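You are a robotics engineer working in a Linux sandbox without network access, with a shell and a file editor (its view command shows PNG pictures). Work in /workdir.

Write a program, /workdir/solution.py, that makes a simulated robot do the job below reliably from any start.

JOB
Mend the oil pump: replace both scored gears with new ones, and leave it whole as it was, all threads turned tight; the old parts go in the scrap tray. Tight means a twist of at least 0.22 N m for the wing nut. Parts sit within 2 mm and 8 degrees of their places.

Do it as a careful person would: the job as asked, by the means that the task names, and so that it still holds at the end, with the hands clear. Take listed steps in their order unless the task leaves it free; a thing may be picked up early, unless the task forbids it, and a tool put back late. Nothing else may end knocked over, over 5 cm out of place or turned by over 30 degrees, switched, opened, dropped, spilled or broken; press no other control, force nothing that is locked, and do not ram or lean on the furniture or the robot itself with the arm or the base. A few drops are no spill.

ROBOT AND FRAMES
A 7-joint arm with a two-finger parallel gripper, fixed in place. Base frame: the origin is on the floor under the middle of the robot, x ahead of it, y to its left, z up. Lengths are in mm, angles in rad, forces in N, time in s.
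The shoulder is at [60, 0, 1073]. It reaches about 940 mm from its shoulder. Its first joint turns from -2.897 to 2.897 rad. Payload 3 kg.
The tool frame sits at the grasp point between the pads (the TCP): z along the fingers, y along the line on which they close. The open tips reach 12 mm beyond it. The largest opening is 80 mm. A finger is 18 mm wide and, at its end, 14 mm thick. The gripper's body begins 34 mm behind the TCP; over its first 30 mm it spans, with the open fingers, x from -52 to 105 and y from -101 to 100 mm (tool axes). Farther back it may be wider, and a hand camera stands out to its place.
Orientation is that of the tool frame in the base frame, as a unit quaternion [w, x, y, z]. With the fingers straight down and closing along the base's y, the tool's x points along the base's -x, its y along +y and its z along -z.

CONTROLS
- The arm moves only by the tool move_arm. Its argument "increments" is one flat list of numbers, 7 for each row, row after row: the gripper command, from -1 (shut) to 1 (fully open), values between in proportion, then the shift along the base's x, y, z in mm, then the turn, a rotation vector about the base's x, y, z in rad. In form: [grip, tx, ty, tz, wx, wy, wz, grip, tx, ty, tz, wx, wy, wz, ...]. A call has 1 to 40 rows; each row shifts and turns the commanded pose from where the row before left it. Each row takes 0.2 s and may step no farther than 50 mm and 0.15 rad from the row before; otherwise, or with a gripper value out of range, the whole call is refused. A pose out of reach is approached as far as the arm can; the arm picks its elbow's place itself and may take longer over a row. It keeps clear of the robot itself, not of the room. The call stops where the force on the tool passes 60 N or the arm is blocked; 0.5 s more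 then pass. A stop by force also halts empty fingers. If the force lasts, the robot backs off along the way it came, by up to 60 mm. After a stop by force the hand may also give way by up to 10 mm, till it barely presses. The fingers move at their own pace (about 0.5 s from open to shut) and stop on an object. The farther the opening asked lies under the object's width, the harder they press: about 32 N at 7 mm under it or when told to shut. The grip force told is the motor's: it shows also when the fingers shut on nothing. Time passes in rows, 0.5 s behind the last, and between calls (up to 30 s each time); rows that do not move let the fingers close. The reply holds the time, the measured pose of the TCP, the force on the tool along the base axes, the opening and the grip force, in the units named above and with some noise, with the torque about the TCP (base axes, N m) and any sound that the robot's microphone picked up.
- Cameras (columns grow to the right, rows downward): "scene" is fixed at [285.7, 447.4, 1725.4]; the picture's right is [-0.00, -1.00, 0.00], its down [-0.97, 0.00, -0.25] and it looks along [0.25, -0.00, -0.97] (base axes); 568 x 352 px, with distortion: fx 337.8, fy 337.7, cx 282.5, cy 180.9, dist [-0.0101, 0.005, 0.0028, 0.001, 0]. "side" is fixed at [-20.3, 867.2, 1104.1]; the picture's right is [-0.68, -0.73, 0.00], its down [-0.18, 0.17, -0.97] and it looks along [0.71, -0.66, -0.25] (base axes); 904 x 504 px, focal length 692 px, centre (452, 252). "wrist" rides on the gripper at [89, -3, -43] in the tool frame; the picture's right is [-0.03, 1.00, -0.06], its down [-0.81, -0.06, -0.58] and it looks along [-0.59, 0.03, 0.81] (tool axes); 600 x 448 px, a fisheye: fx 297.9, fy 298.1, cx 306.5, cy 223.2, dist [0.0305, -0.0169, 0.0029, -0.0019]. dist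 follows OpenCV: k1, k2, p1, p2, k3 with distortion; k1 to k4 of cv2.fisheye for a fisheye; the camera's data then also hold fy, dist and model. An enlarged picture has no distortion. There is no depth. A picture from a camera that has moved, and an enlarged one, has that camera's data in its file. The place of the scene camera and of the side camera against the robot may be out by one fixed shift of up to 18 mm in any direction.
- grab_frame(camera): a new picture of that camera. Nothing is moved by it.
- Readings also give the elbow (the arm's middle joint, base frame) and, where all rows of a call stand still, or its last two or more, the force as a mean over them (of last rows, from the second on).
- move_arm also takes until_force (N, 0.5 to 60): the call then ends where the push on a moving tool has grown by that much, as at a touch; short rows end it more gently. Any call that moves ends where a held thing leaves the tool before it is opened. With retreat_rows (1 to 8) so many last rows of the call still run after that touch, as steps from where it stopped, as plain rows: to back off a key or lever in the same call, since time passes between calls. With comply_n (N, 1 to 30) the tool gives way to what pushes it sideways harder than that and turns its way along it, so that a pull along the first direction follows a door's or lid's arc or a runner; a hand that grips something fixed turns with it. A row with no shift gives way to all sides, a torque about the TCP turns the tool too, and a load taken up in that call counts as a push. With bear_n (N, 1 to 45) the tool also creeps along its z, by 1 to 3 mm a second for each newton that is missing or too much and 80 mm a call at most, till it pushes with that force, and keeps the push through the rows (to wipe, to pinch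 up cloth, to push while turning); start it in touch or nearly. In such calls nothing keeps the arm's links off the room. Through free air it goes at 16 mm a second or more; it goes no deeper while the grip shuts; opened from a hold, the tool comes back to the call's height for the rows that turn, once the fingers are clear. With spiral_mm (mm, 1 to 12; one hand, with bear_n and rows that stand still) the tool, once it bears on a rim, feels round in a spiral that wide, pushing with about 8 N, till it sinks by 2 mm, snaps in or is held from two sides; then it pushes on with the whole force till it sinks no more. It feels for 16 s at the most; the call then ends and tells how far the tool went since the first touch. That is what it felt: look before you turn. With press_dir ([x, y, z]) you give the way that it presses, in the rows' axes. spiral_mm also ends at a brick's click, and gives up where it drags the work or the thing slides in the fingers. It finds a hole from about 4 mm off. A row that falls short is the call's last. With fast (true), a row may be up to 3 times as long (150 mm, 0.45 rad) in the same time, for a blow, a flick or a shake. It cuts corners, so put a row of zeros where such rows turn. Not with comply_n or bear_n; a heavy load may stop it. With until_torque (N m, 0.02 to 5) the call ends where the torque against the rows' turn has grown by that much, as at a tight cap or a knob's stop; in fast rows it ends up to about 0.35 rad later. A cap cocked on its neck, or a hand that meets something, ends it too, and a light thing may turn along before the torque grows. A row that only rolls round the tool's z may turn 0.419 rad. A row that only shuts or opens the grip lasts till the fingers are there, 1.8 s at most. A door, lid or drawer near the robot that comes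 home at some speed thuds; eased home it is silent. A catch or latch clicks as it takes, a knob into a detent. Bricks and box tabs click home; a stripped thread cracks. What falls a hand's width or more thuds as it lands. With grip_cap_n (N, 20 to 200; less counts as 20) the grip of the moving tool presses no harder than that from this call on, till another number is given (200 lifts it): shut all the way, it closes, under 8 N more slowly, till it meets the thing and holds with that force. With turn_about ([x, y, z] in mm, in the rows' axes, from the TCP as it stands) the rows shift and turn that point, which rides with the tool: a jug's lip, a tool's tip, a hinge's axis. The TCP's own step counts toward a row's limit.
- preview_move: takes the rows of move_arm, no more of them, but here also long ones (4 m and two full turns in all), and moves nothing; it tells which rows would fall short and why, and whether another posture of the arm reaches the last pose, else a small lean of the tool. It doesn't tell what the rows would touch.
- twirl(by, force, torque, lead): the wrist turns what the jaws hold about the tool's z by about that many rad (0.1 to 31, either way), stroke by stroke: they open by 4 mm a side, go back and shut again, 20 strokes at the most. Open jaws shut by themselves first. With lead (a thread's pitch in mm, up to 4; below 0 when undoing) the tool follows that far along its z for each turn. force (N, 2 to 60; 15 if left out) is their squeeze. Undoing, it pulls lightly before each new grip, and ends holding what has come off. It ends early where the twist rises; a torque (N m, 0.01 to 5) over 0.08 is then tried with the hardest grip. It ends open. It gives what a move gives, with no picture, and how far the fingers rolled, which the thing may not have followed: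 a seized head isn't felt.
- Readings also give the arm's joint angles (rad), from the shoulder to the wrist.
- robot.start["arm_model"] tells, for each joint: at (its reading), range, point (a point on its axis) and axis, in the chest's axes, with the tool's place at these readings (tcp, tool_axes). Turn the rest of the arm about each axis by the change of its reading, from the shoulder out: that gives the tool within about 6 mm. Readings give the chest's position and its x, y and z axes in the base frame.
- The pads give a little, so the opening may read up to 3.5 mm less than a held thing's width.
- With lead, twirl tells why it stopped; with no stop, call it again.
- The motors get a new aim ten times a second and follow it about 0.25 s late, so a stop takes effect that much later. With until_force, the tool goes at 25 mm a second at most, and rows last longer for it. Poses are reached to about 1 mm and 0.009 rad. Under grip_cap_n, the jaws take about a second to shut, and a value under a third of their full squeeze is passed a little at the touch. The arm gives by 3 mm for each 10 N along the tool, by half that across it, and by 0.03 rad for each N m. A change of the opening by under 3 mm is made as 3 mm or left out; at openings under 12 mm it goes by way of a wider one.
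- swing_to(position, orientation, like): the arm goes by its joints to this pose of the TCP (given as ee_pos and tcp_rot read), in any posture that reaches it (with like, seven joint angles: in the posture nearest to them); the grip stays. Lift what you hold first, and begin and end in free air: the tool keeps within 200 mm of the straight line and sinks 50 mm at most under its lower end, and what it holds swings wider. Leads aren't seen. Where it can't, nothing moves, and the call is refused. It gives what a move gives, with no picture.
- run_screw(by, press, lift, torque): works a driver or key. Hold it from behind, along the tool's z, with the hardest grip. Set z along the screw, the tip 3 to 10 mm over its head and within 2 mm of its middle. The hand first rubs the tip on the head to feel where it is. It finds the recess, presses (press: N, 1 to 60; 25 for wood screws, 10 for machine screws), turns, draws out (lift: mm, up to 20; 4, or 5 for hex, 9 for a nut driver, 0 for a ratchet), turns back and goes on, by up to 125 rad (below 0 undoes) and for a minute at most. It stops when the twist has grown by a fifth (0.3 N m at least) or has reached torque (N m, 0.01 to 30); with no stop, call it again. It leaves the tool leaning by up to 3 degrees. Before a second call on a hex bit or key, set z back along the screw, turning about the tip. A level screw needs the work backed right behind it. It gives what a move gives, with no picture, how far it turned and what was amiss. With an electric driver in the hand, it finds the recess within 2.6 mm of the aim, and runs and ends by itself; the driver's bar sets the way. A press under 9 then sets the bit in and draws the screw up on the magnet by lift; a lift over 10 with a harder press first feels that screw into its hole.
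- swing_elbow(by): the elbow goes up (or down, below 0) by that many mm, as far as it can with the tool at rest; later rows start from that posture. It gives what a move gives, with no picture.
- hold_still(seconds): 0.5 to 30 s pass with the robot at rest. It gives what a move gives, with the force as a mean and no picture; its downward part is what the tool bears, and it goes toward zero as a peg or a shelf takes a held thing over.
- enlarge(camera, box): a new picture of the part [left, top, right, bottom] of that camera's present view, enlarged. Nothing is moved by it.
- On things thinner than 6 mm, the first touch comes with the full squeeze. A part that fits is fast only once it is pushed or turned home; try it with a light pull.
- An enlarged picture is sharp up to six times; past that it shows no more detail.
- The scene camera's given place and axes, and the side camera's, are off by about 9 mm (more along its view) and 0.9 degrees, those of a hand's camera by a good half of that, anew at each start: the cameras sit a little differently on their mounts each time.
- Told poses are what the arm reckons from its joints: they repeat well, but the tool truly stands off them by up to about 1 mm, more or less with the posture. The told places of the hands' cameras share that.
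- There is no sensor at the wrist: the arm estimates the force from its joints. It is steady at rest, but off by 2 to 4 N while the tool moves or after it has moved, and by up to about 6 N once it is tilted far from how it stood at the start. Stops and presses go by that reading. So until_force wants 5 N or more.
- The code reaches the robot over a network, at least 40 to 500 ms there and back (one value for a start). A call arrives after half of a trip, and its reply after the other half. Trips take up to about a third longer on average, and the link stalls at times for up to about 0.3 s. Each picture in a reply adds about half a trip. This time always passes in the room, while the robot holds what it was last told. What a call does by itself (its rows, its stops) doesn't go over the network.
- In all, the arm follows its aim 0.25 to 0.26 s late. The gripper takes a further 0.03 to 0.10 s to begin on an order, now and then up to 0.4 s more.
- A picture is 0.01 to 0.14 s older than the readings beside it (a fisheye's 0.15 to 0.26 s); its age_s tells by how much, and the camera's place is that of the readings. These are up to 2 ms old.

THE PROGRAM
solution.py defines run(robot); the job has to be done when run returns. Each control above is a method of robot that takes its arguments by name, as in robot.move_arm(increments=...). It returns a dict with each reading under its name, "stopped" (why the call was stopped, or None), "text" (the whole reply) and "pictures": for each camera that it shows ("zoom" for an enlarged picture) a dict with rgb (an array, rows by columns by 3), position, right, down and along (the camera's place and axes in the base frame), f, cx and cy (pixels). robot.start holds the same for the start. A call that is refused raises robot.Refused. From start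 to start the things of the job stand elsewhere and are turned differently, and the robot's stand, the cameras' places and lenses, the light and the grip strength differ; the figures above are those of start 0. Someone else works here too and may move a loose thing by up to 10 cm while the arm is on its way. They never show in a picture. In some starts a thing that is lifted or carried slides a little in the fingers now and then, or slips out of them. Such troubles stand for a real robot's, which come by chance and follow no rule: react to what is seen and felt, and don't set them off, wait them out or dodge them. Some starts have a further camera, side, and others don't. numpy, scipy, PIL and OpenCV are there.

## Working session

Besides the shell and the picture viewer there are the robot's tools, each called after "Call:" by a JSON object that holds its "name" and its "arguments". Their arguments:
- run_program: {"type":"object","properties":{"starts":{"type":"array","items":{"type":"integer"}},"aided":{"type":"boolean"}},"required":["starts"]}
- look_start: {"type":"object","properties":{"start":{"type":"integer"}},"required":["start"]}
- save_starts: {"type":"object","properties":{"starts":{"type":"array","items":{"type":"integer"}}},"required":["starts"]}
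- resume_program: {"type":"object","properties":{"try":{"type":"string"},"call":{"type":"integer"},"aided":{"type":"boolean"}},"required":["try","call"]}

Start 0 reads:
time: 0.0
ee_pos: [535.5, 21.2, 1082.0]
tcp_rot: [0.001, 0.001, 1.0, 0.0]
contact_force: [0.0, -0.1, 0.0]
wrist_torque: [0.02, 0.0, 0.0]
width: 80.0
gripper_force: 0.0
joint angles: [0.042, -0.223, 0.003, 2.292, 0.0, 1.072, 0.045]
elbow: [71.0, 1.0, 1399.0]
chest position: [-0.0, 0.0, 1073.0]
chest axes: [[1.0, -0.0004, 0.0], [0.0004, 1.0, 0.0], [0.0, 0.0, 1.0]]
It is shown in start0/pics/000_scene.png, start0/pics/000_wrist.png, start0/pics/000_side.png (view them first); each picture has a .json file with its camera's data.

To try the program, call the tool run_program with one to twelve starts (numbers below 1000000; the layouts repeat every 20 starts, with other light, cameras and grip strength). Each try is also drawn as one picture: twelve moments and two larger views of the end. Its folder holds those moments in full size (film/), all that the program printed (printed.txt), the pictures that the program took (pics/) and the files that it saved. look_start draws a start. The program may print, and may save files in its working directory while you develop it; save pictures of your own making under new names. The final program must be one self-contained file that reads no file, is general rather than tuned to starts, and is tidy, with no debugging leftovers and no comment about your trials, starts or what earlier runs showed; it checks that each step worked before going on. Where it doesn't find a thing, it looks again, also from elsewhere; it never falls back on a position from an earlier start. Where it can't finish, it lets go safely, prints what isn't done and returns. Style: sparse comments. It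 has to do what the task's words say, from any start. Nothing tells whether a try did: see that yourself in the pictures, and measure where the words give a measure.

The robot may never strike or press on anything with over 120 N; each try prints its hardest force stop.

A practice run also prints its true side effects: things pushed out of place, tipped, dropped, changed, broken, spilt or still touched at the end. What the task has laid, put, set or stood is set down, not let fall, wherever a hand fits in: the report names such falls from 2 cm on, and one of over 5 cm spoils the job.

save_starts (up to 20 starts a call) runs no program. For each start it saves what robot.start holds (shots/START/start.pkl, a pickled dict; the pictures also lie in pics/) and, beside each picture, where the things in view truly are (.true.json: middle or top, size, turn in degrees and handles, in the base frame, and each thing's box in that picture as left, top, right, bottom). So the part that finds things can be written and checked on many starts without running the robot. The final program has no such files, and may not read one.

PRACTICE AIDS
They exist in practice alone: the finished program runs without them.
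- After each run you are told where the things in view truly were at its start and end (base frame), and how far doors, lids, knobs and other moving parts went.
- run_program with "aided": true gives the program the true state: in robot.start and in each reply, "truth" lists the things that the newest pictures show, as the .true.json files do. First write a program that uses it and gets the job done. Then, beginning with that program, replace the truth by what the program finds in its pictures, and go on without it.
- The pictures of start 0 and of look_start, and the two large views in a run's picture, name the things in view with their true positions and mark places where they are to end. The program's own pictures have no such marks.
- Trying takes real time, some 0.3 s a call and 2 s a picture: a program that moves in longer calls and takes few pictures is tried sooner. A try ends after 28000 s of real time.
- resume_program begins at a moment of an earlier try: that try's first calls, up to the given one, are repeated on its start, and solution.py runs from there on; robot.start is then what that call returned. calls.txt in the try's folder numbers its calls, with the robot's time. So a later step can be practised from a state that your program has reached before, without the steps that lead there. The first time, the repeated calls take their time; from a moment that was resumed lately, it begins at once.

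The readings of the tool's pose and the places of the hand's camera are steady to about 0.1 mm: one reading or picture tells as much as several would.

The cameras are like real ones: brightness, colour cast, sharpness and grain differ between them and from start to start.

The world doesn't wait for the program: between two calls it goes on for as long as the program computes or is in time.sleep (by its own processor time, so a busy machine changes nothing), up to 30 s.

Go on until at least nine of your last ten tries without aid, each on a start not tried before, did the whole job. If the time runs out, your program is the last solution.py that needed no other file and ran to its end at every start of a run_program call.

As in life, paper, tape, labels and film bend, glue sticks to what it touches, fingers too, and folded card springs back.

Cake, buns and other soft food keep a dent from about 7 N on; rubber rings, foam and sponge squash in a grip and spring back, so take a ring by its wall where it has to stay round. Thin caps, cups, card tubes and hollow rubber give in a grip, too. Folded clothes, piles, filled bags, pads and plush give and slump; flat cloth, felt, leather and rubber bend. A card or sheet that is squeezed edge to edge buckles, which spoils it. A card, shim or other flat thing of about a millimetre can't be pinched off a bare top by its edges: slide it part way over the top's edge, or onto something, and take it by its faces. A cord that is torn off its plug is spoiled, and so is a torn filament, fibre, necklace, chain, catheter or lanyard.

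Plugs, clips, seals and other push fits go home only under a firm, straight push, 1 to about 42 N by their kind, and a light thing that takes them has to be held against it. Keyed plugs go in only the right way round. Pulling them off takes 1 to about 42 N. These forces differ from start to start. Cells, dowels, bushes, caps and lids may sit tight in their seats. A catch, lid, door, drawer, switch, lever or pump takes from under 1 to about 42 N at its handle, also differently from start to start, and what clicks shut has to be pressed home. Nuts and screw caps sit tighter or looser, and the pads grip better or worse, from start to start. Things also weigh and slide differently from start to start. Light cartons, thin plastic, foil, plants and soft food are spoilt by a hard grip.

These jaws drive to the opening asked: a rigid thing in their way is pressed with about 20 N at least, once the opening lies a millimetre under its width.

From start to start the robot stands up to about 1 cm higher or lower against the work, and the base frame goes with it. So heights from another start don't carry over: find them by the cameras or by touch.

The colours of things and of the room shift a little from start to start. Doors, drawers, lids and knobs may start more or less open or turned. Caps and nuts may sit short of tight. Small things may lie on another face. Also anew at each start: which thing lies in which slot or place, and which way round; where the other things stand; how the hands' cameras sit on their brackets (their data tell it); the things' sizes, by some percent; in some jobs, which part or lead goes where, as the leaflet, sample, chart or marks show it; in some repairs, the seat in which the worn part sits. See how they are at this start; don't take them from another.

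```bash
cd /workdir; ls -laR . | head -50; cat start0/pics/*.json; nproc; free -g; python3 -c "import cv2, scipy, numpy, sys; print(cv2.__version__, scipy.__version__, numpy.__version__, sys.version)"
```

```text
.:
total 16
drwxr-xr-x  4 agent agent 4096 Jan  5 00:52 .
drwxr-xr-x 22 root  root  4096 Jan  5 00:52 ..
drwxr-xr-x  2 agent agent 4096 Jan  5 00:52 pics
drwxr-xr-x  3 agent agent 4096 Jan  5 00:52 start0

./pics:
total 8
drwxr-xr-x 2 agent agent 4096 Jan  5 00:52 .
drwxr-xr-x 4 agent agent 4096 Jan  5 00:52 ..

./start0:
total 12
drwxr-xr-x 3 agent agent 4096 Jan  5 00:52 .
drwxr-xr-x 4 agent agent 4096 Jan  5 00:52 ..
drwxr-xr-x 2 agent agent 4096 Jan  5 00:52 pics

./start0/pics:
total 1216
drwxr-xr-x 2 agent agent   4096 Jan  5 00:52 .
drwxr-xr-x 3 agent agent   4096 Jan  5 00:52 ..
-rw-r--r-- 1 agent agent    270 Jan  1  1970 000_scene.json
-rw-r--r-- 1 agent agent 246821 Jan  1  1970 000_scene.png
-rw-r--r-- 1 agent agent    196 Jan  1  1970 000_side.json
-rw-r--r-- 1 agent agent 604084 Jan  1  1970 000_side.png
-rw-r--r-- 1 agent agent    271 Jan  1  1970 000_wrist.json
-rw-r--r-- 1 agent agent 365435 Jan  1  1970 000_wrist.png
{"position": [285.7, 447.4, 1725.4], "right": [-0.0027, -1.0, 0.0], "down": [-0.9677, 0.0026, -0.2521], "along": [0.2521, -0.0007, -0.9677], "f": 337.8, "cx": 282.5, "cy": 180.9, "fy": 337.7, "dist": [-0.0101, 0.005, 0.0028, 0.001, 0], "model": "radial", "age_s": 0.079}{"position": [-20.3, 867.2, 1104.1], "right": [-0.6792, -0.7339, 0.0], "down": [-0.1805, 0.167, -0.9693], "along": [0.7114, -0.6584, -0.2459], "f": 692.4, "cx": 452.0, "cy": 252.0, "age_s": 0.089}{"position": [445.4, 17.5, 1124.1], "right": [0.036, 0.9973, 0.0638], "down": [0.8089, -0.0666, 0.5842], "along": [0.5868, 0.0305, -0.8091], "f": 297.9, "cx": 306.5, "cy":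 223.2, "fy": 298.1, "dist": [0.0305, -0.0169, 0.0029, -0.0019], "model": "fisheye", "age_s": 0.229}2
               total        used        free      shared  buff/cache   available
Mem:               3           0           3           0           0           3
Swap:              0           0           0
4.12.0 1.16.1 2.3.5 3.13.15 (main, Aug  5 2026, 12:25:43) [GCC 15.3.0]
```

View /workdir/start0/pics/000_scene.png

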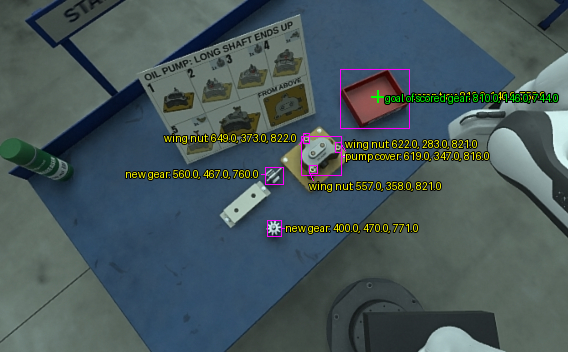

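View /workdir/start0/pics/000_wrist.png

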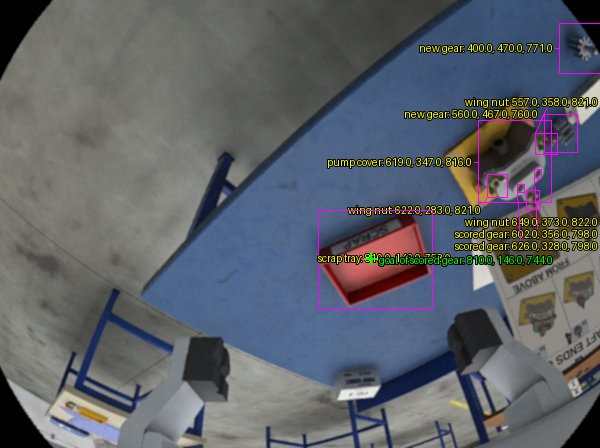

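View /workdir/start0/pics/000_side.png

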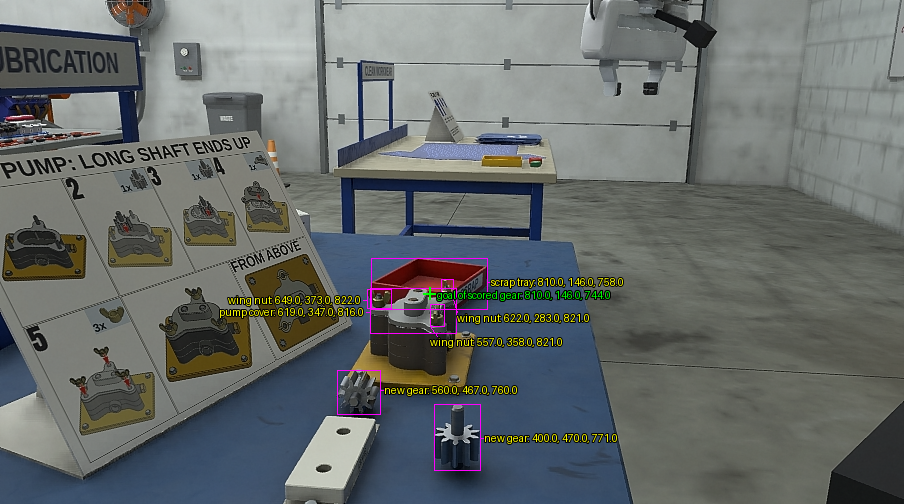

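Call:
{"name": "save_starts", "arguments": {"starts": [0,1,2,3,4,5,6,7,8,9,10,11,12,13,14,15,16,17,18,19]}}

```text
shots/0: start.pkl, pics/000_scene.true.json, pics/000_wrist.true.json, pics/000_side.true.json
shots/1: start.pkl, pics/000_scene.true.json, pics/000_wrist.true.json, pics/000_side.true.json
shots/2: start.pkl, pics/000_scene.true.json, pics/000_wrist.true.json, pics/000_side.true.json
shots/3: start.pkl, pics/000_scene.true.json, pics/000_wrist.true.json, pics/000_side.true.json
shots/4: start.pkl, pics/000_scene.true.json, pics/000_wrist.true.json, pics/000_side.true.json
shots/5: start.pkl, pics/000_scene.true.json, pics/000_wrist.true.json, pics/000_side.true.json
shots/6: start.pkl, pics/000_scene.true.json, pics/000_wrist.true.json, pics/000_side.true.json
shots/7: start.pkl, pics/000_scene.true.json, pics/000_wrist.true.json, pics/000_side.true.json
shots/8: start.pkl, pics/000_scene.true.json, pics/000_wrist.true.json, pics/000_side.true.json
shots/9: start.pkl, pics/000_scene.true.json, pics/000_wrist.true.json, pics/000_side.true.json
shots/10: start.pkl, pics/000_scene.true.json, pics/000_wrist.true.json, pics/000_side.true.json
shots/11: start.pkl, pics/000_scene.true.json, pics/000_wrist.true.json, pics/000_side.true.json
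shots/12: start.pkl, pics/000_scene.true.json, pics/000_wrist.true.json, pics/000_side.true.json
shots/13: start.pkl, pics/000_scene.true.json, pics/000_wrist.true.json, pics/000_side.true.json
shots/14: start.pkl, pics/000_scene.true.json, pics/000_wrist.true.json, pics/000_side.true.json
shots/15: start.pkl, pics/000_scene.true.json, pics/000_wrist.true.json, pics/000_side.true.json
shots/16: start.pkl, pics/000_scene.true.json, pics/000_wrist.true.json, pics/000_side.true.json
shots/17: start.pkl, pics/000_scene.true.json, pics/000_wrist.true.json, pics/000_side.true.json
shots/18: start.pkl, pics/000_scene.true.json, pics/000_wrist.true.json, pics/000_side.true.json
shots/19: start.pkl, pics/000_scene.true.json, pics/000_wrist.true.json, pics/000_side.true.json
```

Call:
{"name": "look_start", "arguments": {"start": 1}}

```text
time: 0.0
ee_pos: [312.2, 431.3, 1050.6]
tcp_rot: [0.0, 0.0, 1.0, 0.0]
contact_force: [0.3, 0.0, -0.1]
wrist_torque: [0.0, 0.04, 0.01]
width: 80.0
gripper_force: 0.0
joint angles: [1.023, -0.119, 0.019, 2.264, 0.002, 0.997, 1.04]
elbow: [82.0, 39.0, 1397.1]
chest position: [-0.1, -0.1, 1072.9]
chest axes: [[1.0, -0.0004, 0.0], [0.0004, 1.0, 0.0], [0.0, 0.0, 1.0]]
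pictures: runs/002_start1/pics/000_scene.png, runs/002_start1/pics/000_wrist.png, runs/002_start1/pics/000_side.png
```

```bash
cd /workdir; ls shots/0 shots/0/pics; cat shots/0/pics/000_scene.true.json; echo; cat shots/0/pics/000_wrist.true.json; echo; python3 -c "
import pickle
d=pickle.load(open('shots/0/start.pkl','rb'))
for k,v in d.items():
    if k!='pictures': print(k,v)
for k,v in d['pictures'].items():
    print(k,{a:(b if a!='rgb' else b.shape) for a,b in v.items()})
"
```

```text
shots/0:
pics
start.pkl

shots/0/pics:
000_scene.json
000_scene.png
000_scene.true.json
000_side.json
000_side.png
000_side.true.json
000_wrist.json
000_wrist.png
000_wrist.true.json
{"time_s": 0.0, "things": [{"name": "new gear", "centre": [400.0, 470.0, 771.0], "size": [42.0, 40.0, 62.0], "yaw": 60.0, "tilt": 0, "foot_top_z": [740.0, 801.0], "box": [267, 220, 281, 236]}, {"name": "new gear", "centre": [560.0, 467.0, 760.0], "size": [42.0, 40.0, 62.0], "yaw": -137.0, "tilt": 90, "foot_top_z": [731.0, 789.0], "box": [265, 167, 283, 184]}, {"name": "pump cover", "centre": [619.0, 347.0, 816.0], "size": [123.0, 103.0, 25.0], "yaw": -49.0, "tilt": 0, "foot_top_z": [803.0, 828.0], "box": [301, 136, 341, 175]}, {"name": "wing nut", "centre": [557.0, 358.0, 821.0], "size": [32.0, 15.0, 20.0], "yaw": -49.0, "tilt": 0, "foot_top_z": [810.0, 831.0], "box": [309, 165, 317, 173]}, {"name": "wing nut", "centre": [622.0, 283.0, 821.0], "size": [32.0, 15.0, 20.0], "yaw": 151.0, "tilt": 0, "foot_top_z": [811.0, 831.0], "box": [335, 142, 341, 152]}, {"name": "wing nut", "centre": [649.0, 373.0, 822.0], "size": [32.0, 15.0, 20.0], "yaw": 23.0, "tilt": 0, "foot_top_z": [812.0, 832.0], "box": [303, 133, 309, 143]}, {"name": "scored gear", "centre": [602.0, 356.0, 798.0], "size": [42.0, 40.0, 62.0], "yaw":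 -49.0, "tilt": 0, "foot_top_z": [768.0, 829.0]}, {"name": "scored gear", "centre": [626.0, 328.0, 798.0], "size": [42.0, 40.0, 62.0], "yaw": -31.0, "tilt": 0, "foot_top_z": [768.0, 829.0]}, {"name": "scrap tray", "top": [810.0, 146.0, 744.0], "size": [156.0, 121.0], "yaw": -65.0}, {"name": "scrap tray", "centre": [810.0, 146.0, 758.0], "size": [168.0, 134.0, 36.0], "yaw": -65.0, "tilt": 0, "foot_top_z": [740.0, 775.0], "box": [340, 69, 409, 128]}]}
{"time_s": 0.0, "things": [{"name": "new gear", "centre": [400.0, 470.0, 771.0], "size": [42.0, 40.0, 62.0], "yaw": 60.0, "tilt": 0, "foot_top_z": [740.0, 801.0], "box": [559, 23, 606, 73]}, {"name": "new gear", "centre": [560.0, 467.0, 760.0], "size": [42.0, 40.0, 62.0], "yaw": -137.0, "tilt": 90, "foot_top_z": [731.0, 789.0], "box": [544, 114, 577, 152]}, {"name": "pump cover", "centre": [619.0, 347.0, 816.0], "size": [123.0, 103.0, 25.0], "yaw": -49.0, "tilt": 0, "foot_top_z": [803.0, 828.0], "box": [478, 120, 551, 202]}, {"name": "wing nut", "centre": [557.0, 358.0, 821.0], "size": [32.0, 15.0, 20.0], "yaw": -49.0, "tilt": 0, "foot_top_z": [810.0, 831.0], "box": [535, 133, 557, 154]}, {"name": "wing nut", "centre": [622.0, 283.0, 821.0], "size": [32.0, 15.0, 20.0], "yaw": 151.0, "tilt": 0, "foot_top_z": [811.0, 831.0], "box": [487, 174, 507, 197]}, {"name": "wing nut", "centre": [649.0, 373.0, 822.0], "size": [32.0, 15.0, 20.0], "yaw": 23.0, "tilt": 0, "foot_top_z": [812.0, 832.0], "box": [526, 190, 539, 209]}, {"name": "scored gear", "centre": [602.0, 356.0, 798.0], "size": [42.0, 40.0, 62.0], "yaw": -49.0, "tilt": 0, "foot_top_z": [768.0, 829.0], "box": [534, 169, 541, 178]}, {"name": "scored gear", "centre": [626.0, 328.0, 798.0], "size": [42.0, 40.0, 62.0], "yaw": -31.0, "tilt": 0, "foot_top_z": [768.0, 829.0], "box":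 [517, 184, 524, 192]}, {"name": "scrap tray", "top": [810.0, 146.0, 744.0], "size": [156.0, 121.0], "yaw": -65.0}, {"name": "scrap tray", "centre": [810.0, 146.0, 758.0], "size": [168.0, 134.0, 36.0], "yaw": -65.0, "tilt": 0, "foot_top_z": [740.0, 775.0], "box": [318, 210, 432, 308]}]}
stopped None
text time: 0.0
ee_pos: [535.5, 21.2, 1082.0]
tcp_rot: [0.001, 0.001, 1.0, 0.0]
contact_force: [0.0, -0.1, 0.0]
wrist_torque: [0.02, 0.0, 0.0]
width: 80.0
gripper_force: 0.0
joint angles: [0.042, -0.223, 0.003, 2.292, 0.0, 1.072, 0.045]
elbow: [71.0, 1.0, 1399.0]
chest position: [-0.0, 0.0, 1073.0]
chest axes: [[1.0, -0.0004, 0.0], [0.0004, 1.0, 0.0], [0.0, 0.0, 1.0]]
time 0.0
ee_pos [535.5, 21.2, 1082.0]
tcp_rot [0.001, 0.001, 1.0, 0.0]
contact_force [0.0, -0.1, 0.0]
wrist_torque [0.02, 0.0, 0.0]
width 80.0
gripper_force 0.0
joint angles [0.042, -0.223, 0.003, 2.292, 0.0, 1.072, 0.045]
elbow [71.0, 1.0, 1399.0]
chest position [-0.0, 0.0, 1073.0]
chest axes [[1.0, -0.0004, 0.0], [0.0004, 1.0, 0.0], [0.0, 0.0, 1.0]]
arm_model {'at': [0.04224, -0.2227, 0.00297, 2.29092, 0.0, 1.07163, 0.04573], 'range': [[-2.86234, 2.86234], [-1.72788, 1.72788], [-2.86234, 2.86234], [0.10472, 3.03687], [-2.86234, 2.86234], [-0.57596, 3.12414], [-3.64774, 2.07694]], 'point': [[60.0, 0.0, 0.0], [60.0, 0.0, 0.0], [-9.7, -2.9, 308.2], [70.6, 0.7, 326.4], [447.1, 17.6, 215.7], [447.1, 17.6, 215.7], [535.2, 21.5, 108.9]], 'axis': [[0.0, 0.0, 1.0], [-0.0422, 0.9991, 0.0], [-0.2207, -0.0093, 0.9753], [-0.0451, 0.999, -0.0006], [0.878, 0.0393, -0.4771], [-0.0451, 0.999, -0.0007], [0.0019, -0.0006, -1.0]], 'slides': [False, False, False, False, False, False, False], 'tcp': [535.4, 21.4, 8.9], 'tool_axes': [[-1.0, 0.0005, -0.0019], [0.0005, 1.0, -0.0006], [0.0019, -0.0006, -1.0]]}
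scene {'position': array([ 285.7,  447.4, 1725.4]), 'right': array([-0.0027, -1.    ,  0.    ]), 'down': array([-0.9677,  0.0026, -0.2521]), 'along': array([ 2.521e-01, -7.000e-04, -9.677e-01]), 'f': 337.8, 'cx': 282.5, 'cy': 180.9, 'fy': 337.7, 'dist': array([-0.0101,  0.005 ,  0.0028,  0.001 ,  0.    ]), 'model': 'radial', 'age_s': 0.079, 'rgb': (352, 568, 3)}
wrist {'position': array([ 445.4,   17.5, 1124.1]), 'right': array([0.036 , 0.9973, 0.0638]), 'down': array([ 0.8089, -0.0666,  0.5842]), 'along': array([ 0.5868,  0.0305, -0.8091]), 'f': 297.9, 'cx': 306.5, 'cy': 223.2, 'fy': 298.1, 'dist': array([ 0.0305, -0.0169,  0.0029, -0.0019]), 'model': 'fisheye', 'age_s': 0.229, 'rgb': (448, 600, 3)}
side {'position': array([ -20.3,  867.2, 1104.1]), 'right': array([-0.6792, -0.7339,  0.    ]), 'down': array([-0.1805,  0.167 , -0.9693]), 'along': array([ 0.7114, -0.6584, -0.2459]), 'f': 692.4, 'cx': 452.0, 'cy': 252.0, 'age_s': 0.089, 'rgb': (504, 904, 3)}
```

```bash
cd /workdir; mkdir -p v; python3 -c "
import pickle,numpy as np,cv2
for g in range(2):
  ims=[]
  for s in range(g*10,g*10+10):
    d=pickle.load(open(f'shots/{s}/start.pkl','rb'))
    im=d['pictures']['scene']['rgb'].copy()
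    print(s,im.shape,d['ee_pos'],d['pictures']['scene']['position'],d['pictures']['scene']['along'],d['pictures']['scene']['f'],d['pictures']['wrist']['rgb'].shape,d['pictures']['wrist']['f'])
    cv2.putText(im,str(s),(5,20),0,0.7,(255,255,0),2)
    ims.append(im)
  ims+= [np.zeros_like(im)]*2
  cv2.imwrite(f'v/scenes{g}.png',np.vstack([np.hstack(ims[i*3:i*3+3]) for i in range(4)])[:,:,::-1])
"
```

```text
0 (352, 568, 3) [535.5, 21.2, 1082.0] [ 285.7  447.4 1725.4] [ 2.521e-01 -7.000e-04 -9.677e-01] 337.8 (448, 600, 3) 297.9
1 (352, 568, 3) [312.2, 431.3, 1050.6] [ 814.6  350.9 1772.7] [-0.1214 -0.1196 -0.9854] 492.9 (448, 600, 3) 292.5
2 (352, 568, 3) [505.6, -67.9, 1029.2] [ 423.5  123.  1740.8] [ 0.0266  0.2829 -0.9588] 478.4 (448, 600, 3) 302.1
3 (352, 568, 3) [407.9, 193.5, 1104.5] [ 585.9  289.8 1759. ] [ 0.0217  0.1224 -0.9922] 492.9 (448, 600, 3) 281.4
4 (352, 568, 3) [360.0, 353.9, 1034.2] [ 419.4  208.3 1719.3] [ 0.1762  0.1755 -0.9686] 483.2 (448, 600, 3) 320.4
5 (352, 568, 3) [399.2, 275.8, 1031.7] [ 467.2  304.6 1731.6] [ 0.1517  0.1943 -0.9691] 488.1 (448, 600, 3) 318.3
6 (352, 568, 3) [394.8, -100.3, 1085.7] [ 215.5  135.4 1759.1] [ 0.2621  0.1646 -0.9509] 421.0 (448, 600, 3) 310.7
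7 (352, 568, 3) [412.9, -76.2, 1093.9] [ 500.3   78.7 1741.5] [ 0.1254  0.175  -0.9765] 420.5 (448, 600, 3) 292.9
8 (352, 568, 3) [367.3, 317.5, 1116.6] [ 358.   131.3 1766.2] [ 0.0951  0.3732 -0.9229] 453.0 (448, 600, 3) 324.2
9 (352, 568, 3) [457.3, 256.9, 1068.3] [ 520.   388.5 1746.8] [ 0.0089  0.0815 -0.9966] 401.5 (448, 600, 3) 302.9
10 (352, 568, 3) [360.2, 324.9, 1088.0] [ 676.3  163.  1759.9] [-0.1896  0.1709 -0.9669] 377.5 (448, 600, 3) 310.4
11 (352, 568, 3) [469.8, -11.1, 1079.1] [ 307.9   94.8 1751.2] [ 0.3857  0.1363 -0.9125] 492.9 (448, 600, 3) 317.5
12 (352, 568, 3) [348.5, -392.9, 1018.9] [ 248.9 -183.1 1651.2] [ 0.4238 -0.1099 -0.8991] 469.0 (448, 600, 3) 330.7
13 (352, 568, 3) [390.3, 287.7, 1025.3] [ 484.4  126.3 1745.6] [ 0.0355  0.314  -0.9488] 476.4 (448, 600, 3) 281.4
14 (352, 568, 3) [427.2, 107.1, 1049.7] [ 500.2  265.7 1749.8] [ 0.1355  0.1391 -0.981 ] 456.7 (448, 600, 3) 295.0
15 (352, 568, 3) [140.5, 442.4, 1098.8] [ 533.    96.4 1777.5] [-0.0556  0.3119 -0.9485] 401.8 (448, 600, 3) 287.9
16 (352, 568, 3) [397.7, 102.5, 1125.0] [ 354.7 -203.3 1752.7] [ 0.2533 -0.0332 -0.9668] 488.1 (448, 600, 3) 307.6
17 (352, 568, 3) [485.7, 182.4, 1106.7] [ 292.8  187.2 1751.1] [ 0.1994  0.2944 -0.9346] 478.4 (448, 600, 3) 320.8
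18 (352, 568, 3) [357.0, 382.2, 1059.9] [ 311.4  223.9 1761.3] [ 0.213   0.1346 -0.9677] 488.1 (448, 600, 3) 285.6
19 (352, 568, 3) [344.7, 436.9, 1083.9] [ 353.3  -38.  2055.3] [ 0.1312  0.334  -0.9334] 473.7 (448, 600, 3) 313.6
```

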